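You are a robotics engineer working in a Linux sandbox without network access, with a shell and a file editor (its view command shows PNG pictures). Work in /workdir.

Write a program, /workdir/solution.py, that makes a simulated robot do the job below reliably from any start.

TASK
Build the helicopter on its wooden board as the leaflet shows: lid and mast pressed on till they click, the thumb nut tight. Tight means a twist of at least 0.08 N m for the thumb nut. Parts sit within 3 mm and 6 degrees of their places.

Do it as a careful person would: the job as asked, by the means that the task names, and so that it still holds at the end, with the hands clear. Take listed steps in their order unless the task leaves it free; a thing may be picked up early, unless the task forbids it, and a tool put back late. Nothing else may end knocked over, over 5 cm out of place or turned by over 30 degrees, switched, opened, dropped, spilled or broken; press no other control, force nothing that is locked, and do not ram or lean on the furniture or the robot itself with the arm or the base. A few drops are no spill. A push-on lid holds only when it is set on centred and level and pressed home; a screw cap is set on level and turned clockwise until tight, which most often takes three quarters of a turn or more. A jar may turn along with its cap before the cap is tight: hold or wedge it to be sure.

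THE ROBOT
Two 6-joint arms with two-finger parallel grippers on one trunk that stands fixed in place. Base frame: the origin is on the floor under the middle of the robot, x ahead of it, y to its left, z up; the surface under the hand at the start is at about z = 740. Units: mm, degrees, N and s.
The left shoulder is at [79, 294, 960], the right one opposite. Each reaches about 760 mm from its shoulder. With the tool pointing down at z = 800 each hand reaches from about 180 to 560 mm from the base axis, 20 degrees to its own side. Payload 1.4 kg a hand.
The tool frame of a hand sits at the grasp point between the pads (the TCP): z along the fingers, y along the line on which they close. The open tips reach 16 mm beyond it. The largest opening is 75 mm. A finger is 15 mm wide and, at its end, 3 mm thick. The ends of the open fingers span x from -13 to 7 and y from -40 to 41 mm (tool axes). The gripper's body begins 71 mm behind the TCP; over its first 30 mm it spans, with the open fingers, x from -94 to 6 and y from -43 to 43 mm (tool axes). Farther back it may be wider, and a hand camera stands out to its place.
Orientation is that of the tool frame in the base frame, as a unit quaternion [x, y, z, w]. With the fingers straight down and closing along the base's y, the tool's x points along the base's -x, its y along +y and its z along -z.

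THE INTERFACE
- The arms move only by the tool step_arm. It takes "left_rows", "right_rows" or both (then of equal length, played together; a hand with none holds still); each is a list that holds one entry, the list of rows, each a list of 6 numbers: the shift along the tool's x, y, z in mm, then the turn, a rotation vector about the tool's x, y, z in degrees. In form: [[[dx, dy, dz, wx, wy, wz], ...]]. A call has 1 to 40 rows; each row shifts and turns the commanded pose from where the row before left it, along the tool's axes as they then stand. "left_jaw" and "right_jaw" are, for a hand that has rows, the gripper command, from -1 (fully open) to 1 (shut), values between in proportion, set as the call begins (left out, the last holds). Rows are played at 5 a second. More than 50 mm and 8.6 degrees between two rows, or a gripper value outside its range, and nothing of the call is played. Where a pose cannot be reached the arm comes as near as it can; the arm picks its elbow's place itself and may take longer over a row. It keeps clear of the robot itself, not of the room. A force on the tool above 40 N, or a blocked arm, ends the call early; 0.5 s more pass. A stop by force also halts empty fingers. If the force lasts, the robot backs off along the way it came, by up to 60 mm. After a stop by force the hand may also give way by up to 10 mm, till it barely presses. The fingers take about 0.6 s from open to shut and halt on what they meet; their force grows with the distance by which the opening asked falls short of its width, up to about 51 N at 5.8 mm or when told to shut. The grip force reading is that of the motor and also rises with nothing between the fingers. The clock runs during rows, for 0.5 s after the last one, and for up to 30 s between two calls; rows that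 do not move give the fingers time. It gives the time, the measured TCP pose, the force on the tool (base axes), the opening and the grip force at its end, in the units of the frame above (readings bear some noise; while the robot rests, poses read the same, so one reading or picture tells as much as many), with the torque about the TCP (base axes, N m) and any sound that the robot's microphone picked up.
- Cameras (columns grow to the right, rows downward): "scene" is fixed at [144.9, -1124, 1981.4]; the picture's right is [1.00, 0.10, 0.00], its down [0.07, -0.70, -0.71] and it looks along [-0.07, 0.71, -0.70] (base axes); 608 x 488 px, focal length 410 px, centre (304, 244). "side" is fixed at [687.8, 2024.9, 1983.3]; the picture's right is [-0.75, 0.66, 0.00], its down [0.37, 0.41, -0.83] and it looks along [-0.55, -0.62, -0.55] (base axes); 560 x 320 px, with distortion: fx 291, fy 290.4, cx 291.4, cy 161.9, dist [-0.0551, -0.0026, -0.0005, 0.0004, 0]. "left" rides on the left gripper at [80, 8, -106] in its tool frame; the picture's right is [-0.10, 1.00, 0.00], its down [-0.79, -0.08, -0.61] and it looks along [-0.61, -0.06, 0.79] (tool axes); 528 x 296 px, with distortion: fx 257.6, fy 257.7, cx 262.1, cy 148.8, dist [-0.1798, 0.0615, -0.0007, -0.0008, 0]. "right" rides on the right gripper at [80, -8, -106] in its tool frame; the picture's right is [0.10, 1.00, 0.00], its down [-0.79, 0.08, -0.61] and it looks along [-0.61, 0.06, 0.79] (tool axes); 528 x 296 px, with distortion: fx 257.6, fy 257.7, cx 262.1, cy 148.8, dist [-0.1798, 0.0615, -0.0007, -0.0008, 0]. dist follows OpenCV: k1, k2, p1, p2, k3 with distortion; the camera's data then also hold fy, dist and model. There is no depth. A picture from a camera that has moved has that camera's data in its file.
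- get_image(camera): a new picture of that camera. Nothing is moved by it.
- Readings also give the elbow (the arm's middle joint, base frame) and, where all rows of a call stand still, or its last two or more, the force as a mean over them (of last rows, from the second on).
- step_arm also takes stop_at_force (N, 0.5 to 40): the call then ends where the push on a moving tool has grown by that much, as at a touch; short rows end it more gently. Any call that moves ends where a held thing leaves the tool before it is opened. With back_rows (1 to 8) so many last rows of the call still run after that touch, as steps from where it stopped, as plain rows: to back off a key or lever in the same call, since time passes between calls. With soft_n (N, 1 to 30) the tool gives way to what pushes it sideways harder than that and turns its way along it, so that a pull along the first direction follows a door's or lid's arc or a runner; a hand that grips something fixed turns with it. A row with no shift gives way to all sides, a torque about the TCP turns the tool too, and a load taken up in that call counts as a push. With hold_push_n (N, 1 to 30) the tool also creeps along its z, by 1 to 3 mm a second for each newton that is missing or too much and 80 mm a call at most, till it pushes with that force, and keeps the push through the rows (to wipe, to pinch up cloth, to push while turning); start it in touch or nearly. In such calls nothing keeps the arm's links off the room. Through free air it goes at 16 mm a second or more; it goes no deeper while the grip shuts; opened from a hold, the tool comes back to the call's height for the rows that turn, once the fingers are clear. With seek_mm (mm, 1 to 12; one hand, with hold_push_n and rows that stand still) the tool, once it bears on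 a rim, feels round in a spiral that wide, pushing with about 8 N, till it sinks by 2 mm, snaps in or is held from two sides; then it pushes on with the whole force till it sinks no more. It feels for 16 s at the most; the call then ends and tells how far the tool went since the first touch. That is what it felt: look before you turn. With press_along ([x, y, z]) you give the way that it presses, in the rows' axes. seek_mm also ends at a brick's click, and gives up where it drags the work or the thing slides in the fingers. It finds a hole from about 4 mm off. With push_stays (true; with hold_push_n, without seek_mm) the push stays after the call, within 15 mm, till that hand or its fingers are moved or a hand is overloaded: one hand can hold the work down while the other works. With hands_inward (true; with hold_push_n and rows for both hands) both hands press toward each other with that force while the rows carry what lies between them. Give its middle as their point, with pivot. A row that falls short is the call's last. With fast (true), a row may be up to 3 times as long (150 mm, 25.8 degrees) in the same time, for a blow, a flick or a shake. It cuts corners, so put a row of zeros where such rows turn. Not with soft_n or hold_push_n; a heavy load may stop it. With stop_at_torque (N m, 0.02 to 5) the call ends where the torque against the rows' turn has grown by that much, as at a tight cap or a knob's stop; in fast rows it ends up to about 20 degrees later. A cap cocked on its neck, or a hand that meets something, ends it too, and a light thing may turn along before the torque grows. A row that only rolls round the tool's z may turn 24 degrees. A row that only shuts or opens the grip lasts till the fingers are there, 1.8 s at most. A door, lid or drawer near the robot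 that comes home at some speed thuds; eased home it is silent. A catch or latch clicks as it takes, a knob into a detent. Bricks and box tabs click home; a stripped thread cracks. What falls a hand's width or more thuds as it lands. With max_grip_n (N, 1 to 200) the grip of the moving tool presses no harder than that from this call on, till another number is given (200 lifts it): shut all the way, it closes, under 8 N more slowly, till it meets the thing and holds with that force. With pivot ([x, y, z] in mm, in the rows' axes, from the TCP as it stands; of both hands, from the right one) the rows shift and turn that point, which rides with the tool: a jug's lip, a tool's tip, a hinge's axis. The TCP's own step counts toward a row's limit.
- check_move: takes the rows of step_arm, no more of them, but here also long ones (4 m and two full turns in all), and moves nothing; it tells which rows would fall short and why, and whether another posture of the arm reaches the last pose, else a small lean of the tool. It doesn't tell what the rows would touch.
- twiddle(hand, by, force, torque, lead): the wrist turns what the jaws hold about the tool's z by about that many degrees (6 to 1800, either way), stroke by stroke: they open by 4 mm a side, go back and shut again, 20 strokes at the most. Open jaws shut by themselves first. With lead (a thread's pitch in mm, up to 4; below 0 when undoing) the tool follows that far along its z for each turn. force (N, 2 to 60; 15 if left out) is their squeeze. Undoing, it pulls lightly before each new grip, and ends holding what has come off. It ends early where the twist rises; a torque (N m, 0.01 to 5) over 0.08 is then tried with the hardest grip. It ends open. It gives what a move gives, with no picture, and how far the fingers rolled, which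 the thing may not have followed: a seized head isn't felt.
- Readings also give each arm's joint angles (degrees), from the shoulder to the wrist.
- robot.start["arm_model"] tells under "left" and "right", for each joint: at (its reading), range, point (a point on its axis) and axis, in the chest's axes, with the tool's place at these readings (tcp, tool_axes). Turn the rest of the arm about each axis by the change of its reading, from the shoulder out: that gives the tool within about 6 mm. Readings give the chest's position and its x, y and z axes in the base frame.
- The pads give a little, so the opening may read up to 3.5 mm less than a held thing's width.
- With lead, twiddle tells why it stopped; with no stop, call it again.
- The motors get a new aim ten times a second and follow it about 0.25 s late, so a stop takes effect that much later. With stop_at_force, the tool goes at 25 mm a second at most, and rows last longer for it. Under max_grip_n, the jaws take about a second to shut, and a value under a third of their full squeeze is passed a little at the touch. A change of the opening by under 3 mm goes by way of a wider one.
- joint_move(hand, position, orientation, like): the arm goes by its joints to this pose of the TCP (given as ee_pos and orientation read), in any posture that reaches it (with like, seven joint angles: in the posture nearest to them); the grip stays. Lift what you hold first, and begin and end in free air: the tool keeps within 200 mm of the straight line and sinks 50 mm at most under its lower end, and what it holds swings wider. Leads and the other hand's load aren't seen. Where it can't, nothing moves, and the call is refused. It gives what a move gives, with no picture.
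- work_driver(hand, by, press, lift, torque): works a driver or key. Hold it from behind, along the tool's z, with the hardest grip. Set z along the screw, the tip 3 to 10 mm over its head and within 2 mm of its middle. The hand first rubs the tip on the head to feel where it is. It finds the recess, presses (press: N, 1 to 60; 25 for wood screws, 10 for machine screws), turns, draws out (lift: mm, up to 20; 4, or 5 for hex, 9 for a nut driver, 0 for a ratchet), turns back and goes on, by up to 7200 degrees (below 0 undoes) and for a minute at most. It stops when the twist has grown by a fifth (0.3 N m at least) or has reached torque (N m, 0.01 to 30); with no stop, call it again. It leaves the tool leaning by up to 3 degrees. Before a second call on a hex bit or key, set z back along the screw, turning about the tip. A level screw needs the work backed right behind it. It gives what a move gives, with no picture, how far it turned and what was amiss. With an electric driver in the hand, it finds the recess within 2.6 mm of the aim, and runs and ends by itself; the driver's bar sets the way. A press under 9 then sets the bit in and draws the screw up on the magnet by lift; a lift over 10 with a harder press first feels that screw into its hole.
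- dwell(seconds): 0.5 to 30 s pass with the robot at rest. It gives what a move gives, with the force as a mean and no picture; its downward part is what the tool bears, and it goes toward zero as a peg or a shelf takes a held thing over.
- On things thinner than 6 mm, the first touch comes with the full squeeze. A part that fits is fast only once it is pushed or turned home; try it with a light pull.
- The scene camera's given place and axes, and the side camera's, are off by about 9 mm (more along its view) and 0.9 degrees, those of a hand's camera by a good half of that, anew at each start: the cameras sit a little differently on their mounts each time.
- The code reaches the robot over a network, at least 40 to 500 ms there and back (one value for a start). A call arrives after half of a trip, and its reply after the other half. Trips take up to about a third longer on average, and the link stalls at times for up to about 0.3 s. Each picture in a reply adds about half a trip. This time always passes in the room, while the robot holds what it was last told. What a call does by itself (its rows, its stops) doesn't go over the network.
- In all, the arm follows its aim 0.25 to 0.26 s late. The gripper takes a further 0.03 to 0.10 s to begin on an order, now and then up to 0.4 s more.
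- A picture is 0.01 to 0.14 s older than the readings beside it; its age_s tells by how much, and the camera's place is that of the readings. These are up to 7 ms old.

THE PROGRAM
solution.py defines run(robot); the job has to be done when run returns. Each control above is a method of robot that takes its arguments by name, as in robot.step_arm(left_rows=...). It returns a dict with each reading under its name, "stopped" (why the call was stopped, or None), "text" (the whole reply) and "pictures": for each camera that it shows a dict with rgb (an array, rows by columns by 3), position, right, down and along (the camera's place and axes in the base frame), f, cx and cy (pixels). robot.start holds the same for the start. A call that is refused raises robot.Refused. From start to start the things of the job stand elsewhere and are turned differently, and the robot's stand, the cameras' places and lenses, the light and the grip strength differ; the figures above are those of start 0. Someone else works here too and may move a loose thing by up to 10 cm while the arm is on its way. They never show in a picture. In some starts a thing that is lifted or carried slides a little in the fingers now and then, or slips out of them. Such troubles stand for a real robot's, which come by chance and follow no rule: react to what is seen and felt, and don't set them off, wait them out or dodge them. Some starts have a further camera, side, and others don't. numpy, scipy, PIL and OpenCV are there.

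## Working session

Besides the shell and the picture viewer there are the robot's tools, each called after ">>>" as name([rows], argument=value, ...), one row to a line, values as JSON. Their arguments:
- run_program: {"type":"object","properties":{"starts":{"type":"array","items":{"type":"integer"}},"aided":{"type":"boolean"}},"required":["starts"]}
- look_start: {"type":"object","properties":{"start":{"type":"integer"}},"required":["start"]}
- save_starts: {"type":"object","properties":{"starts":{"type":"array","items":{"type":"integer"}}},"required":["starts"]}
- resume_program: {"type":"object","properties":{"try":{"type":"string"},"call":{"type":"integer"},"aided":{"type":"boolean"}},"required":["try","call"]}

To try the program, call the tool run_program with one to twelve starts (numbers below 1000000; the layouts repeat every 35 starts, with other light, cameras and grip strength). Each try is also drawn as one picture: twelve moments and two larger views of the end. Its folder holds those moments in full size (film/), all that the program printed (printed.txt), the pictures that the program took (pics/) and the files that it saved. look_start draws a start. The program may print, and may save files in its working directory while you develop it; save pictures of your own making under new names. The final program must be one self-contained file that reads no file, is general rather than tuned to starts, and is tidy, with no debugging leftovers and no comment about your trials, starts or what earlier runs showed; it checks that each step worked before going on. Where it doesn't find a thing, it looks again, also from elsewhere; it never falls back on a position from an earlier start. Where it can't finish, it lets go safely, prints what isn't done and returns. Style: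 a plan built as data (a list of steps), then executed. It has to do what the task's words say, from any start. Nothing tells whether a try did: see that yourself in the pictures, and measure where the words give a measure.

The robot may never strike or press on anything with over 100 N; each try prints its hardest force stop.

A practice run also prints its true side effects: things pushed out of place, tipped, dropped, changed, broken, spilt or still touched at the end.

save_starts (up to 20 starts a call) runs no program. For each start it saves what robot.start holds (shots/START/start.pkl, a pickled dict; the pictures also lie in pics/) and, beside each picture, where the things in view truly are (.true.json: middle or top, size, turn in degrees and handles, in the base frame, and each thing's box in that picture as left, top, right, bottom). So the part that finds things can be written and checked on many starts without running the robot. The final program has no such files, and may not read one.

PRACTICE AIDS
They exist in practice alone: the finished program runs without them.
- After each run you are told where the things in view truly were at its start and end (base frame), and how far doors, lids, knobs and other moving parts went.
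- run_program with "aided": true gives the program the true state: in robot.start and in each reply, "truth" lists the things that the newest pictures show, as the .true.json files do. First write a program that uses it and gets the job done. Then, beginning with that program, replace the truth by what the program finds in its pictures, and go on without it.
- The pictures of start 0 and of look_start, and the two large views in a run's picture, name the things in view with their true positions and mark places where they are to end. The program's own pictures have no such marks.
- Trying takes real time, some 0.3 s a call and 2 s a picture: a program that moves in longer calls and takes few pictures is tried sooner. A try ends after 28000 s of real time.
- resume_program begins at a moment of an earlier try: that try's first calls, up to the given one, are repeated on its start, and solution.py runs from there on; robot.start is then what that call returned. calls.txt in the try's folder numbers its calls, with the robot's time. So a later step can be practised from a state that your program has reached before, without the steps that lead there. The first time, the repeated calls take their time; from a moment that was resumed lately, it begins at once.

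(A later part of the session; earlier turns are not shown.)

```bash
cd /workdir && cat src/j_find.py src/e_kin.py tools/hook.py tools/log.py
```

```text
# ---------------------------------------------------------------- finding things

HUES = {"red": (-10, 10), "orange": (6, 23), "wood": (22, 40), "yellow": (35, 60), "green": (110, 150), "blue": (205, 235)}
SEARCHED = np.array([[165.0, -660.0], [850.0, 660.0]])
HINTED, FOUND, SURE = 0.36, 0.49, 0.58  # how well a shape matches a picture


def table_grid(stride, area=SEARCHED):
    return np.mgrid[area[0, 0]:area[1, 0]:stride, area[0, 1]:area[1, 1]:stride, TABLE:TABLE + 1].reshape(3, -1).T


class Scan:
    """A picture, made ready for a search for things that stand on the table."""

    def __init__(self, view, screens):
        self.view, self.screens, self.open = view, [], np.ones(view.rgb.shape[:2], bool)
        low, high = view.rgb.min(2), view.rgb.max(2)
        white = np.median(view.rgb[(low > 0.8 * high) & (high >= np.percentile(high, 55)) | (high == high.max())], axis=0)
        hue, saturation, value = cv2.split(cv2.cvtColor((view.rgb / white).astype(np.float32), cv2.COLOR_RGB2HSV))
        self.colours = {name: (np.abs(wrap(hue - (a + b) / 2)) < (b - a) / 2) & (saturation > 0.28) & (value > 0.22)
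                        for name, (a, b) in HUES.items()}
        busy, pale = cv2.GaussianBlur(view.edge_map(0).max(0), (0, 0), 7) > 0.025, (saturation < 0.2) & (value > 0.42)
        self.colours.update(pale=pale, light=pale & busy & (value > 0.6), dim=(saturation < 0.3) & busy & (value < 0.9),
                            dark=(saturation < 0.45) & (value < 0.5))
        self.cover(screens)

    def cover(self, screens):
        """Leaves out what lies behind the screens."""
        view = self.view
        pixels = np.mgrid[1:view.size[1]:3, 1:view.size[0]:3][::-1].transpose(1, 2, 0)
        hidden = view.hidden(view.on_plane(pixels, TABLE + 2), screens).reshape(pixels.shape[:2]).astype(np.uint8)
        self.open &= cv2.resize(cv2.dilate(hidden, np.ones((3, 3))), tuple(view.size), interpolation=cv2.INTER_NEAREST) == 0
        self.screens += screens

    def pixels(self, P):
        """The columns and rows of points, and which of them show."""
        uv = self.view.project(P)
        u, v = np.moveaxis(np.clip(uv + 0.5, 0, self.view.size - 1).astype(np.int32), -1, 0)
        return u, v, self.view.inside(uv) & self.open[v, u]

    def colour_share(self, marks, places, R):
        """For a thing at each of the places, the least share of any of its marks that has the right colour."""
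        shares = [np.ones(len(places))]
        for colour, points in marks:
            u, v, shown = self.pixels(places[:, None] + points @ R.T)
            shares.append(np.where(shown, self.colours[colour][v, u], 0.55).mean(1))
        return np.min(shares, axis=0)

    def edge_strength(self, kind, places, R, reach):
        """For a thing at each of the places, how clear the edges on its top are, and which of them show."""
        P, tangent = kind.shape.P[kind.probes] @ R.T, kind.shape.tangent[kind.probes] @ R.T
        u, v, shown = self.pixels(places[:, None] + P)
        middles = places[:, None] + P.mean(0)
        C, run = apply(inv(self.view.T), middles), tangent @ self.view.T[:3, :3]
        run = run[:, :2] - run[:, 2:] * C[..., :2] / C[..., 2:]
        layer = np.round(np.arctan2(run[..., 0], -run[..., 1]) * 8 / np.pi).astype(int) % 8
        return self.view.edge_map(reach)[layer, v, u], shown

    def proposals(self, kind):
        """The few poses on the table at which the picture looks most like a kind of thing."""
        radius = np.linalg.norm(kind.shape.corners[:, :2], axis=1).max()
        stride, reach = (2.0, 0) if radius < 15 else (3.0, 1) if radius < 70 else (5.0, 2)
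        places = table_grid(stride)
        places = places[self.view.inside(self.view.project(places))]
        places = places[self.colour_share(kind.marks[:1], places, np.eye(3)) > 0.7]
        rows = [np.zeros((0, 4))]
        for yaw in np.linspace(0, kind.period, int(np.radians(kind.period) * radius / stride / 1.4) + 1, endpoint=False):
            R = turn((0, 0, yaw))
            share = self.colour_share(kind.marks[1:], places, R)
            strength, shown = self.edge_strength(kind, places[share > 0.58], R, reach)
            scores = np.where(shown, strength, 0.1).mean(1) + 0.1 * share[share > 0.58]
            rows.append(np.c_[scores, places[share > 0.58, :2], np.full(len(scores), yaw)])
        rows = np.vstack(rows)
        for _ in range(4):
            if len(rows):
                _, x, y, yaw = rows[rows[:, 0].argmax()]
                yield flat(x, y, TABLE, yaw)
                alike = np.abs(wrap(rows[:, 3] - yaw, kind.period or 360)) < 30
                rows = rows[~alike | (np.hypot(rows[:, 1] - x, rows[:, 2] - y) > 15)]

    def verify(self, kind, T, slant, riders):
        """Fits a proposal, given how far the camera may be slanted. Tells how well it matches, also with what rides on it."""
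        sight = np.r_[kind.shape.middle - (inv(T) @ self.view.T)[:3, 3], 0, 0, 0]
        doubt = np.diag([2.0, 2.0, 1.0, 1 + slant, 1 + slant, 3.0]) ** 2 + np.outer(sight, sight) * (0.015 + 0.015 * slant) ** 2
        fit = Fit(self.view, kind.shape, T, doubt, self.screens)
        place, R = fit.T[None, :3, 3], fit.T[:3, :3]
        if self.edge_strength(kind, place, R, 0)[1].mean() < kind.showing or self.colour_share(kind.marks, place, R) < 0.6 or fit.seen < 20:
            fit.match = 0.0
        fits = [fit] + [Fit(self.view, t.shape, fit.T @ t.local, np.eye(6), self.screens + [(kind.shape, fit.T, 0.3)])
                        for t in riders if fit.match > HINTED]
        return sum(f.match * f.seen for f in fits) / (1 + sum(f.seen for f in fits)), T, fit

    def finds(self, kind, slant, riders):
        """The proposals with their fits, the best first. Each is tried against the turned pose that looks almost the same."""
        tried = [max((self.verify(kind, T @ other, slant, riders) for other in (np.eye(4), *kind.lookalikes)), key=lambda row: row[0])
                 for T in self.proposals(kind)]
        return [(T, fit) for _, T, fit in sorted(tried, key=lambda row: -row[0]) if fit.match > HINTED]

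    def sheet_scores(self, places, yaw):
        """How much brighter than its surroundings the leaflet's rim would be at each of the places."""
        light, sides = cv2.GaussianBlur(np.log(self.view.rgb.min(2) + 20), (0, 0), 1), []
        for inset in (6, -8):
            rim = [(210 - inset) * side * Y + height * SHEET_UP for side in (1, -1) for height in range(15, 200, 30)]
            rim += [y * Y + inset * SHEET_UP for y in range(-195, 196, 30)]
            u, v, shown = self.pixels(places[:, None] + apply(flat(0, 0, 2, yaw), rim))
            sides.append(np.where(shown, light[v, u], np.nan))
        return np.nan_to_num(np.clip(sides[0] - sides[1], -0.15, 0.15)).mean(1)


def overlap(shape, T, thing):
    """Whether a shape at a pose would be where a thing is."""
    D = inv(T) @ thing.T
    return min(shape.distance(apply(D, [thing.shape.middle]), 10), thing.shape.distance(apply(inv(D), [shape.middle]), 10)) < 6


def accept(bench, arm, name, T, fit):
    """Takes a find for one of the things of that name, unless it contradicts better ones."""
    ousted = [t for t in bench.resting(bench.leaflet) if overlap(KINDS[name].shape, T, t)]
    peers = [t for t in bench.unsure(name) if t.match < fit.match]
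    if not peers or any(t.built or t.match >= fit.match for t in ousted):
        return
    thing = min(peers, key=lambda t: (t not in ousted, t.match, not t.known or norm(t.T[:3, 3] - T[:3, 3]) > 130, t.known))
    for other in ousted:
        other.known, other.match = False, 0.0
    thing.lies_at(T, 60, 10)
    thing.take_in(arm.camera, fit)
    thing.oriented = name != "mast"


def discover(bench, arm):
    """Takes a picture, and searches it for the things whose places are not sure."""
    bench.look(arm)
    view, names = arm.view, [name for name, kind in KINDS.items() if kind.marks and bench.unsure(name)]
    scan = Scan(view, bench.robot_screens(arm, arm.tool.T, arm.opening))
    covered = [t for t in bench.things if t is bench.leaflet or t.parent is bench.holder]
    for name in names:
        view.T = arm.camera.T
        sure = [t for t in bench.resting(*covered) if t.built or t.match >= SURE]
        scan.cover([(t.shape, t.T, 1.0) for t in sure])
        covered += sure
        slant = np.sqrt(np.diag(arm.camera.doubt(bench.room))[3:].min())
        for T, fit in scan.finds(KINDS[name], slant, [t for t in bench.things if t.parent is bench.holder and name == "holder"]):
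            if fit.match >= FOUND:
                accept(bench, arm, name, T, fit)
            else:
                bench.hints[name].append((fit.match, *T[:3, 3]))
    view.T = arm.camera.T
    return scan


def find(bench, thing):
    """Looks for a thing: where it was last, where pictures have hinted at it, and then all over the table."""
    spots = [thing.T[:3, 3]] * (2 if thing.T[2, 3] else 0) + [np.array(hint[1:]) for hint in sorted(bench.hints.pop(thing.name, []))[:-4:-1]]
    middle = (spots + [SEARCHED.mean(0)])[0][:2]
    spots += sorted(table_grid(200, SEARCHED + [[90, 160], [0, 0]]), key=lambda spot: norm(spot[:2] - middle))
    for spot in spots:
        spot = np.r_[spot[:2], TABLE]
        for arm in sorted(bench.arms, key=lambda arm: -arm.outward * spot[1]):
            if not arm.load and bench.watch(arm, spot, [], arm.view.T[:3, 2], [], (275, 340, 400), (34, 48, 62)):
                discover(bench, arm)
                break
        if thing.match > HINTED:
            return
    raise Trouble(f"the {thing.name} is nowhere to be seen")


def orient(bench, mast):
    """Finds how the mast's square socket is turned, which shows only from low down."""
    socket = apply(mast.T, (0, 0, 8))
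    for arm in sorted(bench.arms, key=lambda arm: -arm.outward * socket[1]):
        if bench.watch(arm, socket, [mast], np.zeros(3), [], (150, 185, 225, 275, 340), (8, 14, 20, 26)):
            if not bench.look(arm, mast)[0]:
                mast.match = 0.0
                return
            arm.view.T, screens = arm.camera.T, bench.screens(arm, mast, arm.tool.T, arm.opening)
            poses = [mast.T @ flat(0, 0, 0, yaw) for yaw in range(-45, 45, 9)]
            fits = [Fit(arm.view, MAST_FOOT, T, np.diag([0.5, 0.5, 0.5, 0.3, 0.3, 4]) ** 2, screens, T) for T in poses]
            mast.rename(flat(0, 0, 0, yaw_of(inv(mast.T) @ max(fits, key=lambda fit: fit.match).T)))
            mast.loosen((0, 0, 0, 0, 0, 4))
            mast.oriented = True
            return
    mast.oriented = True


# Where a left tool stands to look over its half of the table: x, y, z, heading, and lean away from the shoulder.
OUTLOOKS = [(340, 130, 960, -25, 0), (430, 80, 940, -25, 12), (215, 130, 935, -60, -10), (440, 300, 960, 0, 8),
            (225, 300, 940, 0, -16), (370, 470, 955, 15, 3), (190, 460, 940, 55, -12)]


def outlook(arm, x, y, z, heading, lean):
    return pose((x, y * arm.outward, z), turn((0, 0, heading * arm.outward)) @ turn((0, -lean, 0)) @ DOWN)


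def survey(bench):
    """Looks over the table with both hands' cameras, and finds all things."""
    scans = []
    for arm in bench.arms:
        bench.park(arm)
        bench.learn_mount(arm)
    for arm in bench.arms:
        for number, place in enumerate(OUTLOOKS):
            opening = WIDEST if number < 2 else 0
            path = bench.path(arm, outlook(arm, *place), opening)
            if path:
                bench.follow(arm, path, opening)
                if opening:
                    bench.learn_mount(arm)
                scans.append(discover(bench, arm))
        bench.park(arm)
    places, yaws = table_grid(8, np.array([[450, -400], [880, 300]])), range(-14, 15, 2)
    scores = np.array([sum(scan.sheet_scores(places, yaw) for scan in scans if scan.view.T[0, 2] > 0.4) for yaw in yaws])
    yaw, place = np.unravel_index(scores.argmax(), scores.shape)
    bench.leaflet.lies_at(flat(*places[place], yaws[yaw]), 0, 0)
    for thing in bench.things:
        if thing.kind.marks and thing.match < HINTED:
            with contextlib.suppress(Trouble):
                find(bench, thing)
    bench.note_spread()


# ---------------------------------------------------------------- kinematics

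JOINTS = [0, 1, 3, 4, 5, 6]
SQUARE = np.array([0.0, 0.0, 90.0, 90.0, 90.0, 0.0])
STIFFNESS = np.array([400.0, 360.0, 500.0, 17.0, 17.0, 17.0])  # N m per radian
BEAM = Shape([], [box(266, 900, 792, 858, 32)])
TRUNK = Shape([], [BEAM.corners, drum(45, 850, 1500, n=8), *(drum(58, 850, 1000, 60, y, n=10) for y in (300, -300))], skin=12.0)


class Chain:
    """An arm's joints as the readings tell them."""

    def __init__(self, start, hand):
        model = start["arm_model"][hand]
        chest = pose(start["chest position"], np.array(start["chest axes"]).T)
        self.zero = np.array(model["at"])[JOINTS]
        self.low, self.high = np.array(model["range"])[JOINTS].T
        self.low[2] = 14.0  # the arm is straight here
        self.point = apply(chest, np.array(model["point"])[JOINTS])
        self.axis = unit(np.array(model["axis"])[JOINTS] @ chest[:3, :3].T)
        self.tool = chest @ pose(model["tcp"], Rotation.from_matrix(np.array(model["tool_axes"]).T).as_matrix())
        self.tool, (self.point, self.axis) = self.forward(SQUARE), self.joints(SQUARE)
        self.zero = SQUARE
        self.wrist = np.r_[self.point[5, :2], self.point[4, 2]]
        self.wrist_in_tool = apply(inv(self.tool), self.wrist)
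        shoulder, elbow, pitch, yaw = self.point[1:5]
        self.links = [Shape([], [np.vstack([ball(*b) for b in balls])], skin=25.0) for balls in (
            ((42, shoulder), (42, elbow)),
            ((42, elbow), (38, elbow + (60, 0, 45)), (52, pitch)),
            ((52, pitch), (47, yaw + 10 * X), (42, self.wrist - 8 * UP)))]

    def moves(self, q):
        """How each link has moved from where it is at the zero angles."""
        out = [np.eye(4)]
        for point, axis, angle in zip(self.point, self.axis, q - self.zero):
            R = turn(axis * angle)
            out.append(out[-1] @ pose(point - R @ point, R))
        return np.array(out[1:])

    def forward(self, q):
        return self.moves(q)[-1] @ self.tool

    def joints(self, q):
        M = self.moves(q)
        return np.einsum("nij,nj->ni", M[:, :3, :3], self.point) + M[:, :3, 3], np.einsum("nij,nj->ni", M[:, :3, :3], self.axis)

    def jacobian(self, q):
        """The tool's step, in its own axes, for a degree of each joint."""
        T, (points, axes) = self.forward(q), self.joints(q)
        return np.c_[np.radians(np.cross(axes, T[:3, 3] - points)) @ T[:3, :3], axes @ T[:3, :3]].T

    def torques(self, q, point, force):
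        """What a force at a point does to each joint, in N m."""
        points, axes = self.joints(q)
        return (np.cross(point - points, force) * axes).sum(1) / 1000

    def weight(self, q):
        """The torque of the arm's own weight on each joint."""
        P, A = self.joints(q)
        places = np.array([P[0], (P[1] + P[2]) / 2, (P[2] + P[3]) / 2, P[4], P[5], apply(self.forward(q), (-43, 0, -90))])
        masses = np.triu(np.ones((6, 6))) * (0, 1.2, 1.0, 0.4, 0.4, 0.7)
        return (np.cross(masses @ places - masses.sum(1)[:, None] * P, -9.81 * UP) * A).sum(1) / 1000

    def inverse(self, T):
        """Joint angles, elbow up, for a tool pose or a stack of them; not a number where the arm is too short."""
        P, A = self.point, self.axis
        x, y, z = np.moveaxis(T[..., :3, :3] @ self.wrist_in_tool + T[..., :3, 3] - P[0], -1, 0)
        swing = np.arctan2(y, x)
        R = T[..., :3, :3] @ self.tool[:3, :3].T
        cos, sin = np.cos(swing)[..., None], np.sin(swing)[..., None]
        out, across = cos * R[..., 0, :] + sin * R[..., 1, :], cos * R[..., 1, :] - sin * R[..., 0, :]
        side, roll = np.arcsin(np.clip(-across[..., 2], -1, 1)), np.arctan2(across[..., 0], across[..., 1])
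        pitch = np.arctan2(out[..., 2], R[..., 2, 2])
        upper, fore, hand = (v[2] + 1j * v[0] for v in (P[2] - P[1], P[3] - P[2], self.wrist - P[3]))
        span = z + P[0, 2] - P[1, 2] + 1j * (np.hypot(x, y) + P[0, 0] - P[1, 0]) - hand * np.exp(1j * pitch)
        a, b, c = abs(upper), abs(fore), np.abs(span)
        with np.errstate(invalid="ignore"):
            shoulder = np.angle(span / upper) - np.arccos((a * a + c * c - b * b) / (2 * a * c))
            elbow = np.arccos((c * c - a * a - b * b) / (2 * a * b)) - np.angle(fore / upper)
        turns = [swing * A[0, 2], shoulder, elbow, pitch - shoulder - elbow, side * A[4, 0], roll * A[5, 2]]
        return SQUARE + wrap(np.degrees(np.stack(turns, -1)))

    def margin(self, q):
        """Degrees left to the nearest end of a joint's travel, or to where the arm's posture would flip."""
        low, high = np.maximum(self.low, (-100, -50, 0, -180, 15, -180)), np.minimum(self.high, (100, 180, 180, 180, 165, 180))
        return np.nan_to_num(np.minimum(q - low, high - q).min(-1), nan=-90)


# ================= development hook =================
import pickle, os, time
_NAMES={'fuselage':'fuselage','flight cell':'cell','landing leg':'leg','red rotor':'red rotor','blue rotor':'blue rotor','mast spacer':'spacer','solar panel':'panel','fuselage lid':'lid','rotor mast':'mast','thumb nut':'nut','leg holder':'holder','build board':'board'}
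class _D: said=[]; done=[]; calls=0; pics=0; truth=[]; f=None; bench=None; clock=0; start=None
def _log(**k):
    pickle.dump(dict(k,call=_D.calls,clock=_D.clock),_D.f); _D.f.flush()
class _Robot:
    def __init__(s,r,start): s.r=r; s.start=start; s.Refused=r.Refused
    def __getattr__(s,n):
        def call(**k):
            if _D.calls-_D.calls0>CAP: raise SystemExit('cap')
            out=getattr(s.r,n)(**k); _D.calls+=1
            if 'truth' in out: _D.truth=out['truth']
            _D.clock=out.get('clock',_D.clock)
            if n=='get_image': _D.pics+=1; _log(t='image',n=_D.pics,hand=k['camera'],truth=out.get('truth'),p={a:b for a,b in out['pictures'][k['camera']].items() if a!='rgb'})
            else: _log(t='call',name=n,k=k,r={a:b for a,b in out.items() if a not in('pictures','truth')},aims={a.hand:a.command for a in _D.bench.arms} if _D.bench else None)
            return out
        return call
def _snap(b): return dict(things=[(t.name,t.T,t in b.placed(),t.built) for t in b.things],arms=[(a.tool.T,a.camera.T,a.opening,a.q,a.tool.errors.copy()) for a in b.arms])
_Fit=Fit
class Fit(_Fit):
    def __init__(s,view,shape,expected,doubt,*a,**k):
        _Fit.__init__(s,view,shape,expected,doubt,*a,**k); s.exp=expected; s.sigma=np.sqrt(np.abs(np.diag(doubt))); _D.fit=s
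_fit=Bench.fit
def _fit2(b,arm,thing,*a,**k):
    out=_fit(b,arm,thing,*a,**k); f=_D.fit
    if f.seen: _log(t='fit',hand=arm.hand,i=b.things.index(thing),name=thing.name,ok=out,match=f.match,seen=f.seen,surprise=getattr(f,'surprise',0),step=gap(f.exp,f.T),sigma=f.sigma,rel=inv(arm.view.T)@f.T,n=arm.shot)
    return out
Bench.fit=_fit2
_picture=Arm.picture
def _picture2(a):
    v=_picture(a); a.shot=_D.pics; return v
Arm.picture=_picture2
_study=Bench.study
def _study2(b,arm,*w):
    out=_study(b,arm,*w); _log(t='look',hand=arm.hand,n=arm.shot,wanted=[b.things.index(t) for t in w],out=out,**_snap(b)); return out
Bench.study=_study2
def _true(t):
    n=_NAMES.get(t['name']); T=flat(*t['centre'][:2],TABLE,t['yaw'])
    return n,T@{'leg':flat(-43.5,0,0),'board':flat(0,0,0,90),'holder':flat(0,-3.7,0,-90)}.get(n,np.eye(4))
def _save(b,k):
    fr=b.room.frames
    pickle.dump(dict(P=b.room.P,frames=[(fr.index(f.parent) if f.parent is not b.room else -1,f.local,{n:getattr(f,n) for n in('errors','q','known','built','match','oriented','relays') if hasattr(f,n)}) for f in fr],
        arms=[((a.command,a.lead),a.opening,b.things.index(a.load) if a.load else None,a.hold and tuple(a.hold._replace(arm=None))) for a in b.arms],foot=b.spread,sounds=dict(b.sounds),calls=_D.calls,step=k,clock=_D.clock,
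        start={n:v for n,v in _D.start.items() if n!='truth'},extra={n:v for n,v in vars(b).items() if n.startswith('memo')}),open(f'state{k}.pkl','wb'))
def _restore(b,s):
    fr=b.room.frames; b.room.P=s['P']; b.spread=s['foot']; b.sounds.update(s.get('sounds',{'snap':2})); vars(b).update(s['extra'])
    for f,(p,local,d) in zip(fr,s['frames']): f.parent=fr[p] if p>=0 else b.room; f.local=local; vars(f).update(d)
    for a,(aim,o,l,w) in zip(b.arms,s['arms']): (a.command,a.lead),a.opening,a.load,a.hold=aim,o,None if l is None else b.things[l],None if l is None else Hold(*w)._replace(arm=a)
_next_move=next_move
def next_move(b,thing,*a):
    t=time.process_time(); hold,place,after=_next_move(b,thing,*a)
    _log(t='note',text=f"plan {thing.name} {hold.arm.hand} cost {hold.cost:.1f} drop {hold.drop} tilt {180-tilt_of(thing.T@hold.grasp):.0f} pad {apply(hold.grasp,PAD).round()} relay {None if place is None else place[:3,3].round()} cpu {time.process_time()-t:.0f}")
    return hold,place,after
_print=print
def print(*a):
    _log(t='note',text=' '.join(map(str,a))); _D.said.append(' '.join(map(str,a)))
_miss=Fitting.miss
def _miss2(s):
    m=_miss(s)
    if getattr(s,'_last',None)!=(_D.calls): _log(t='miss',m=m); s._last=_D.calls
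    return m
Fitting.miss=_miss2
_slook=Screwing.look
def _slook2(s):
    h=_slook(s); _log(t='nut',h=h,lean=s.lean,span=np.ptp(s.headings),hand=s.arm.hand); return h
Screwing.look=_slook2
_carry_out=carry_out; _survey=survey; _run=run
def carry_out(b,action,step):
    k=([i for i,x in enumerate(ASSEMBLY) if x is step]+[15])[0]
    if action is lay_out: return bool(RESUME) or _carry_out(b,action,step)
    if k<_D.first: return True
    _save(b,k)
    if k>=LAST: return False
    ok=_carry_out(b,action,step); print(k,step.part,'ok' if ok else 'FAILED',f't={_D.clock:.0f} pics={_D.pics} cpu={time.process_time():.0f}'); _D.done.append(k if ok else -k)
    return ok
def survey(b):
    _D.bench=b
    if _D.state: _restore(b,_D.state)
    else:
        _survey(b); print('surveyed',_D.calls,f'cpu {time.process_time():.0f}',*[f'{t.name[:4]} {t.match:.2f}' for t in b.things if t.kind.marks]); _log(t='survey',**_snap(b))
_accept=accept
def accept(b,arm,name,T,fit):
    _accept(b,arm,name,T,fit); _log(t='accept',name=name,T=T,match=fit.match,n=arm.shot)
def run(robot):
    _D.f=open('log.pkl','wb'); _D.state=pickle.load(open(RESUME,'rb')) if RESUME else None
    _D.first=_D.state['step'] if RESUME else 0; _D.calls0=_D.calls=_D.state['calls'] if RESUME else 0
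    _D.start=_D.state['start'] if RESUME else robot.start; _D.truth=robot.start.get('truth',[])
    pickle.dump({'start':{n:v for n,v in _D.start.items() if n!='truth'}},open('start.pkl','wb'))
    try: _run(_Robot(robot,_D.start))
    except SystemExit: print('CAP reached')
    _print(f"last step {_D.done[-1:]} calls {_D.calls} pics {_D.pics} t {_D.clock:.0f} cpu {time.process_time():.0f} troubles {sum('Trouble' in s for s in _D.said)} held {sum('held up' in s for s in _D.said)} {dict(_D.bench.sounds)} | {_D.said[-1]}")
import sys; sys.path.insert(0,'/workdir/tools')
from dev import *
def load(run):
    d=f'/workdir/runs/{run}'; L=[]
    with open(d+'/log.pkl','rb') as f:
        while True:
            try: L.append(pickle.load(f))
            except Exception: break
    return d,L
def fm(v,p=1): return ' '.join(f'{x:.{p}f}' for x in v)
def view_of(d,L,look):
    im=[e for e in L if e['t']=='image' and e['n']==look['n']][0]
    fs=sorted(f for f in glob.glob(d+'/pics/*_left.png')+glob.glob(d+'/pics/*_right.png') if not os.path.basename(f).startswith('000'))
    fs.sort(key=lambda f:int(os.path.basename(f).split('_')[0]))
    f=fs[look['n']-1-sum(e['t']=='image' for e in L)+len(fs)]
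    return View(dict(im['p'],rgb=cv2.imread(f)[:,:,::-1]),look['arms'][look['hand']=='right'][1])
def draw(d,L,look,crop=None,size=(528,296),only=None,gam=0.7,dot=10):
    v=view_of(d,L,look); k=int(look['hand']=='right'); a=look['arms']
    order=look['wanted'][::-1]+[i for i in range(len(look['things'])) if i not in look['wanted']]
    if only: order=only
    B=[(KINDS[look['things'][i][0]].shape,look['things'][i][1]) for i in order if look['things'][i][2]]
    scr=[(*g,1.5) for g in gripper(a[k][0],a[k][2])[:1]+gripper(a[1-k][0],a[1-k][2])]
    return overlay(v,B,scr,crop=crop,size=size,gam=gam,dot=dot,pad=25)
def show(run,calls,crop=None,cols=3,size=(528,296),out='/workdir/tmp/m.png',**k):
    d,L=load(run); looks=[e for e in L if e['t']=='look' and e['call'] in calls]
    montage([draw(d,L,e,crop,size,**k) for e in looks],out,cols,1,[f"{e['call']} {e['hand']}" for e in looks])
if __name__=='__main__':
    d,L=load(sys.argv[1]); a,b=int(sys.argv[2]),int(sys.argv[3]); what=sys.argv[4] if len(sys.argv)>4 else 'cfmn'
    ch={h:Chain(pickle.load(open(glob.glob(d+'/state*.pkl')[0],'rb'))['start'],h) for h in('left','right')}
    wanted={(e['n'],i) for e in L if e['t']=='look' for i in e['wanted']}
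    for e in L:
        if not a<=e['call']<=b: continue
        if e['t']=='call' and 'c' in what and e['name']=='step_arm':
            h='left' if 'left_rows' in e['k'] else 'right'; r=e['r']; T=reading(r,h)
            print(e['call'],h[0],len(e['k'][h+'_rows'][0]),'p',fm(T[:3,3]),'lag',fm(T[:3,3]-e['aims'][h][:3,3]),f"{norm(gap(T,e['aims'][h])[3:]):.1f}d",'F',fm(r[h+'_ft_force'],0),'w',r[h+'_gripper_width'],r['stopped'] or '',r.get('heard',''),*[l[:120] for l in r['text'].splitlines() if 'reach' in l])
        if e['t']=='fit' and ('F' in what or 'f' in what and ((e['n'],e['i']) in wanted or e['ok'] is False)):
            print(f"{e['call']}   {e['hand'][0]} {e['name']}{e['i']} {e['ok']} m{e['match']:.2f} n{e['seen']} s{e['surprise']:.0f} step",fm(e['step']),'sig',fm(e['sigma']))
        if e['t']=='miss' and 'm' in what: print('      miss',fm(e['m']))
        if e['t']=='note' and 'n' in what: print(e['call'],'##',e['text'])
```

```bash
cd /workdir && cat src/b_shape.py src/c_vision.py
```

```text
# ---------------------------------------------------------------- shapes


def rect(w, d, z, x=0.0, y=0.0):
    return np.array([(x + a * w / 2, y + b * d / 2, z) for a, b in ((1, 1), (-1, 1), (-1, -1), (1, -1))])


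def ring(r, z, x=0.0, y=0.0, n=24):
    a = np.arange(n) * 2 * np.pi / n
    r = r * (1 + 3.3 / n ** 2)
    return np.c_[x + r * np.cos(a), y + r * np.sin(a), np.full(n, float(z))]


def box(w, d, z0, z1, x=0.0, y=0.0):
    return np.vstack([rect(w, d, z0, x, y), rect(w, d, z1, x, y)])


def drum(r, z0, z1, x=0.0, y=0.0, n=24):
    return np.vstack([ring(r, z0, x, y, n), ring(r, z1, x, y, n)])


def rod(r, a, b, n=16):
    a, b = np.array(a, float), np.array(b, float)
    z = unit(b - a)
    x = unit(np.cross((0.0, 1.0, 0.0), z))
    return apply(pose(a, np.c_[x, np.cross(z, x), z]), drum(r, 0, norm(b - a), n=n))


def ball(r, middle):
    return middle + 1.06 * r * unit([d for d in itertools.product((-1, 0, 1), repeat=3) if any(d)])


def sliced(line, spacing):
    """Evenly spread points along the line between two points."""
    a, b = line
    count = max(1, round(norm(b - a) / spacing))
    return a + np.outer((np.arange(count) + 0.5) / count, b - a)


class Solid:
    """A convex piece: its planes, and its edges with the two faces that meet there."""

    def __init__(self, points):
        points = np.array(points, float)
        hull = ConvexHull(points)
        self.points = points[hull.vertices]
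        self.planes = hull.equations[np.unique(hull.equations.round(4) + 0.0, axis=0, return_index=True)[1]]
        self.low, self.high = points.min(0), points.max(0)
        self.middle = (self.low + self.high) / 2
        self.radius = np.linalg.norm(self.points - self.middle, axis=1).max()
        normals, self.edges = hull.equations[:, :3], []
        for i, (corners, others) in enumerate(zip(hull.simplices, hull.neighbors)):
            for k, j in enumerate(others):
                if j > i and normals[i] @ normals[j] < 0.9999:
                    self.edges.append((points[np.delete(corners, k)], normals[i], normals[j]))

    def distance(self, P, reach):
        """About how far the nearest of the points lies from this piece; below zero inside."""
        outside = np.maximum(self.low - P, P - self.high).max(1)
        near = outside < reach
        if not near.any():
            return reach
        return np.maximum((P[near] @ self.planes[:, :3].T + self.planes[:, 3]).max(1), outside[near]).min()

    def hides(self, eye, P, grow):
        """Which of the points lie behind this piece, as seen from the eye."""
        D = P - eye
        near = passes(eye, D, self.middle, self.radius + 2 * max(grow, 0))
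        if near.any():
            rate = D[near] @ self.planes[:, :3].T
            rate[np.abs(rate) < 1e-9] = 1e-9
            t = (grow - self.planes[:, 3] - self.planes[:, :3] @ eye) / rate
            near[near] = np.where(rate < 0, t, 0).max(1, initial=0) < np.where(rate > 0, t, 1).min(1, initial=1)
        return near


def passes(eye, D, middle, radius):
    """Which of the lines of sight pass through a ball."""
    along = np.clip(D @ (middle - eye) / (D * D).sum(1), 0, 1)
    return np.linalg.norm(eye + along[:, None] * D - middle, axis=1) < radius


class Shape:
    """Convex pieces whose edges show in pictures, plain ones whose edges don't, further outlines, and drawn lines."""

    def __init__(self, solids, plain=(), outlines=(), drawn=(), spacing=1.5, skin=3.0):
        self.solids = [Solid(s) for s in solids]
        edges = [(*e, 0) for s in self.solids for e in s.edges]
        self.solids += [Solid(s) for s in plain]
        for thin, lines in enumerate((outlines, drawn)):
            for line, facing in lines:
                pieces = zip(line, np.roll(line, -1, 0)) if len(line) > 2 else [line]
                edges += [(piece, facing, facing, thin) for piece in pieces]
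        rows = [np.zeros((0, 14))]
        for (a, b), m, n, thin in edges:
            P = sliced((a, b), spacing)
            rows.append(np.c_[P, np.tile(np.r_[unit(b - a), m, n, norm(b - a) / len(P), thin], (len(P), 1))])
        rows = np.vstack(rows)
        self.P, self.tangent, self.face_a, self.face_b = (rows[:, k:k + 3] for k in (0, 3, 6, 9))
        self.length, self.thin = rows[:, 12], rows[:, 13] > 0
        bend = (self.face_a * self.face_b).sum(1)
        self.sharp = (bend < 0.85) | (bend > 0.9999)
        self.corners = np.vstack([s.points for s in self.solids])
        P = np.vstack([self.corners] + [sliced(e[0], skin) for s in self.solids for e in s.edges])
        self.skin = P[np.unique(P // skin, axis=0, return_index=True)[1]]
        self.low, self.high = P.min(0), P.max(0)
        self.middle = (self.low + self.high) / 2
        self.radius = np.linalg.norm(P - self.middle, axis=1).max()

    def distance(self, P, reach):
        P = P[np.maximum(self.low - P, P - self.high).max(1) < reach]
        return min(reach, *(s.distance(P, reach) for s in self.solids)) if len(P) else reach

    def hides(self, eye, P, grow):
        out = np.zeros(len(P), bool)
        if passes(eye, P - eye, self.middle, self.radius + 5).any():
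            for solid in self.solids:
                out |= solid.hides(eye, P, grow)
        return out


def balls(bodies):
    """The middles and radii of balls round bodies."""
    middles = np.einsum("nij,nj->ni", np.array([T for _, T in bodies])[:, :3], [(*shape.middle, 1) for shape, _ in bodies])
    return middles, np.array([shape.radius for shape, _ in bodies])


def clearance(bodies, others, reach=20.0):
    """The least distance, up to the reach, between two lists of (shape, pose)."""
    if not (bodies and others):
        return reach
    (m, r), (n, s) = balls(bodies), balls(others)
    for i, j in np.argwhere(np.linalg.norm(m[:, None] - n, axis=2) < r[:, None] + s + reach):
        (a, A), (b, B) = bodies[i], others[j]
        D = inv(B) @ A
        P = apply(D, a.skin)
        if max((P.min(0) - b.high).max(), (b.low - P.max(0)).max()) < reach:
            reach = max(min(b.distance(P, reach), a.distance(apply(inv(D), b.skin), reach)), -1)
            if reach < 0:
                break
    return reach


# ---------------------------------------------------------------- vision


class View:
    """A picture with its camera's lens and pose."""

    def __init__(self, picture, T):
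        self.T = T
        self.rgb = np.asarray(picture["rgb"], np.float32)
        self.size = np.array(self.rgb.shape[1::-1])
        self.f = np.array([picture["f"], picture.get("fy", picture["f"])])
        self.centre = np.array([picture["cx"], picture["cy"]]) - 0.5
        self.dist = np.array(picture.get("dist", np.zeros(5)), float)
        smooth = cv2.GaussianBlur(np.sqrt(self.rgb + 12) * 22, (0, 0), 0.6)
        self.slope = [cv2.Sobel(smooth, cv2.CV_32F, *d, scale=1 / 8) for d in ((1, 0), (0, 1))]
        self.grain = max(0.5, float(np.percentile(np.linalg.norm(self.slope[0], axis=2), 30)))
        self.maps = {}

    def pixels(self, C):
        """Pixels of points in the camera's frame."""
        x, y = np.moveaxis(C[..., :2] / np.maximum(C[..., 2:], 1e-3), -1, 0)
        k1, k2, p1, p2, k3 = self.dist
        r = x * x + y * y
        s = np.minimum(r, 2.2)
        k = 1 + s * (k1 + s * (k2 + s * k3))
        u = x * k + 2 * p1 * x * y + p2 * (s + 2 * x * x)
        v = y * k + 2 * p2 * x * y + p1 * (s + 2 * y * y)
        return np.where((r < 4)[..., None], np.stack([u, v], -1) * self.f + self.centre, -1e4)

    def project(self, P):
        return self.pixels(apply(inv(self.T), P))

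    def inside(self, uv, margin=2.0):
        return ((uv > margin) & (uv < self.size - 1 - margin)).all(-1)

    def rays(self, uv):
        K = np.array([[self.f[0], 0, self.centre[0]], [0, self.f[1], self.centre[1]], [0, 0, 1]])
        stop = (cv2.TERM_CRITERIA_COUNT, 20, 0)
        xy = cv2.undistortPointsIter(np.reshape(uv, (-1, 1, 2)).astype(float), K, self.dist, None, None, stop)[:, 0]
        return unit(np.c_[xy, np.ones(len(xy))]) @ self.T[:3, :3].T

    def on_plane(self, uv, z):
        D = self.rays(uv)
        return self.T[:3, 3] + D * ((z - self.T[2, 3]) / np.minimum(D[:, 2], -1e-3))[:, None]

    def hidden(self, P, screens):
        """Which of the points lie behind any of the screens, each a shape, its pose and a margin round it."""
        out = np.zeros(len(P), bool)
        for shape, T, grow in screens:
            back = inv(T)
            out |= shape.hides(apply(back, self.T[:3, 3]), apply(back, P), grow)
        return out

    def edge_map(self, reach):
        """For eight directions, how clearly an edge runs within that many pixels of each pixel."""
        if reach not in self.maps:
            if reach == 0:
                layers = []
                for a in np.arange(8) * np.pi / 8:
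                    across = np.linalg.norm(self.slope[0] * np.cos(a) + self.slope[1] * np.sin(a), axis=2)
                    along = np.linalg.norm(self.slope[1] * np.cos(a) - self.slope[0] * np.sin(a), axis=2)
                    kernel = cv2.warpAffine(np.pad(np.ones((5, 1), np.float32), ((1, 1), (3, 3))),
                                            cv2.getRotationMatrix2D((3, 3), -np.degrees(a), 1), (7, 7))
                    m = np.maximum(cv2.filter2D(across - along, -1, kernel / kernel.sum()) - 0.5 * self.grain, 0)
                    peak = m / np.maximum(cv2.dilate(m, np.ones((3, 3))), 1e-3)
                    layers.append(m / (m + 3 * self.grain) * peak ** 2)
            else:
                disc = cv2.getStructuringElement(cv2.MORPH_ELLIPSE, (2 * reach + 1,) * 2)
                layers = [cv2.GaussianBlur(cv2.dilate(m, disc), (0, 0), 0.6 * reach) for m in self.edge_map(0)]
            self.maps[reach] = np.array(layers, np.float32)
        return self.maps[reach]


class Edges:
    """The points on a shape's edges that a view shows, and how they move with the shape."""

    def __init__(self, view, shape, T, screens=(), most=400, margin=2.0):
        to_camera = inv(view.T) @ T
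        sight = unit(inv(to_camera)[:3, 3] - shape.P)
        a, b = (shape.face_a * sight).sum(1), (shape.face_b * sight).sum(1)
        index = np.flatnonzero((a * b < 0) | (shape.sharp & (np.maximum(a, b) > 0.05)))
        index = index[view.inside(view.pixels(apply(to_camera, shape.P[index])), margin)]
        C = apply(to_camera, shape.P[index])
        run = (view.pixels(C + 0.1 * shape.tangent[index] @ to_camera[:3, :3].T) - view.pixels(C)) / 0.1
        covered = np.cumsum(np.linalg.norm(run, axis=1) * shape.length[index])
        keep = np.diff(covered // max(1.5, covered.max(initial=0) / most), prepend=-1) > 0
        keep[keep] = ~view.hidden(apply(T, shape.P[index[keep]]), [(shape, T, -0.15), *screens])
        self.view, self.P, self.thin = view, shape.P[index[keep]], shape.thin[index[keep]]
        self.normal = unit(run[keep])[:, ::-1] * (1, -1)
        self.put(T)

    def put(self, T):
        """Works out the pixels for a pose of the shape, and their change with a step in its own axes."""
        to_camera = inv(self.view.T) @ T
        C = apply(to_camera, self.P)
        self.uv = self.view.pixels(C)
        moved = np.stack([self.view.pixels(C + 0.01 * e) - self.uv for e in to_camera[:3, :3].T], -1) / 0.01
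        self.slope = np.concatenate([moved, np.radians(np.cross(self.P[:, None], moved))], -1)

    def scores(self, uv, reach):
        """Mean edge strength at the points, for a stack of places that they may have."""
        layer = np.round(np.arctan2(self.normal[:, 1], self.normal[:, 0]) * 8 / np.pi).astype(int) % 8
        u, v = np.moveaxis(np.clip(uv + 0.5, 0, self.view.size - 1).astype(np.int32), -1, 0)
        return self.view.edge_map(reach)[layer, v, u].mean(-1)

    def measure(self, reach):
        """Finds the three clearest edges across each point; keeps where they lie and how clear they are."""
        s = np.arange(-reach - 1.5, reach + 1.6, 0.5)
        tangent = self.normal[:, ::-1] * (1, -1)
        at = (self.uv[:, None, None] + s[None, :, None, None] * self.normal[:, None, None]
              + np.array([-1.2, 0, 1.2])[None, None, :, None] * tangent[:, None, None]).astype(np.float32)
        at = at.reshape(len(self.P), -1, 2)
        gx, gy = (cv2.remap(g, at, None, cv2.INTER_CUBIC).reshape(len(self.P), len(s), 3, 3).mean(2) for g in self.view.slope)
        nx, ny = self.normal[:, 0, None, None], self.normal[:, 1, None, None]
        across = gx * nx + gy * ny
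        groove = np.maximum(across[:, 4:] - across[:, :-4], 0).sum(2) * 0.4
        m = np.where(self.thin[:, None], groove, np.linalg.norm(across[:, 2:-2], axis=2))
        along, s = np.linalg.norm(gy * nx - gx * ny, axis=2)[:, 2:-2], s[2:-2]
        left, mid, right = m[:, :-2], m[:, 1:-1], m[:, 2:]
        clear = np.maximum(mid - along[:, 1:-1] - 0.7 * self.view.grain, 0) * ((mid > left) & (mid >= right))
        offset = s[1:-1] + 0.25 * (right - left) / np.maximum(2 * mid - left - right, 1e-6)
        best = np.argsort(-clear / (1 + (s[1:-1] / reach) ** 2), axis=1)[:, :3]
        clear = np.take_along_axis(clear, best, 1)
        self.clear = clear / (clear + 3 * self.view.grain)
        self.found = (self.uv * self.normal).sum(1)[:, None] + np.clip(np.take_along_axis(offset, best, 1), -reach, reach)

    def residuals(self, width):
        r = self.found - (self.uv * self.normal).sum(1)[:, None]
        w = self.clear / (1 + (r / width) ** 2) ** 2
        pick = np.arange(len(r)), w.argmax(1)
        return r[pick], w[pick]


def search(view, shape, T, doubt, screens=()):
    """The pose within the doubt (a covariance) at which the shape's edges fit the picture best."""
    edges = Edges(view, shape, T, screens, most=160, margin=-5)
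    if len(edges.P) < 6:
        return T
    values, vectors = np.linalg.eigh(doubt)
    root = vectors * np.sqrt(np.maximum(values, 0))
    J = edges.slope @ root
    across = np.einsum("ni,nij->nj", edges.normal, J)
    pixels = across.T @ across / len(J)
    volume = np.sqrt(np.linalg.det(np.eye(6) + pixels / 1.5))
    if volume < 1.5:
        return T
    rng = np.random.default_rng(0)
    Z = np.vstack([np.zeros(6), 1.3 * rng.normal(size=(int(np.clip(40 * volume, 300, 12000)), 6))])
    for reach, keep in ((3, 60), (2, 30), (1, 12), (1, 4), (0, 1))[2 if volume < 12 else 0:]:
        uv = edges.uv.astype(np.float32) + (Z @ J.reshape(-1, 6).T).astype(np.float32).reshape(len(Z), -1, 2)
        Z = Z[np.argsort(0.004 * (Z * Z).sum(1) - edges.scores(uv, reach))[:keep]]
        if keep > 1:
            scatter = np.linalg.cholesky(np.linalg.inv(4 * np.eye(6) + pixels / (0.55 * reach) ** 2))
            Z = np.vstack([Z, np.repeat(Z, 720 // keep, 0) + rng.normal(size=(720 // keep * keep, 6)) @ scatter.T])
    return T @ step_of(root @ Z[0])


class Fit:
    """Where a picture puts a shape, how well it matches there, and what that tells about the expected pose."""

    def __init__(self, view, shape, expected, doubt, screens=(), start=None):
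        self.T = search(view, shape, expected, doubt, screens) if start is None else start
        self.expected = inv(view.T) @ expected
        self.info, self.pull, self.match, self.seen = np.zeros((6, 6)), np.zeros(6), 0.0, 0
        for reach in (2.5, 2.0, 1.5):
            edges = Edges(view, shape, self.T, screens)
            if len(edges.P) < 6:
                return
            edges.measure(reach)
            for width in np.linspace(0.7 * reach, 0.45 * reach, 3):
                r, w = edges.residuals(width)
                w = 3.0 * w * min(1, 14 / max(w.sum(), 1))
                J = np.einsum("ni,nij->nj", edges.normal, edges.slope)
                self.info = J.T @ (J * w[:, None])
                self.pull = J.T @ (w * r) + self.info @ gap(expected, self.T)
                step = doubt @ np.linalg.solve(np.eye(6) + self.info @ doubt, self.pull)
                self.T = expected @ step_of(step)
                edges.put(self.T)
        self.match, self.seen = edges.residuals(1.0)[1].mean(), len(edges.P)
        self.surprise = step @ np.linalg.solve(doubt + 1e-6 * np.eye(6), step)
        # An outline may be drawn a little wide or narrow, so its size tells little about its distance.
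        sight = np.r_[edges.P.mean(0) - (inv(self.T) @ view.T)[:3, 3], 0, 0, 0]
        along = self.info @ sight
        share = along / (sight @ along + edges.uv.var(0).sum())
        self.info, self.pull = self.info - np.outer(share, along), self.pull - share * (sight @ self.pull)
```

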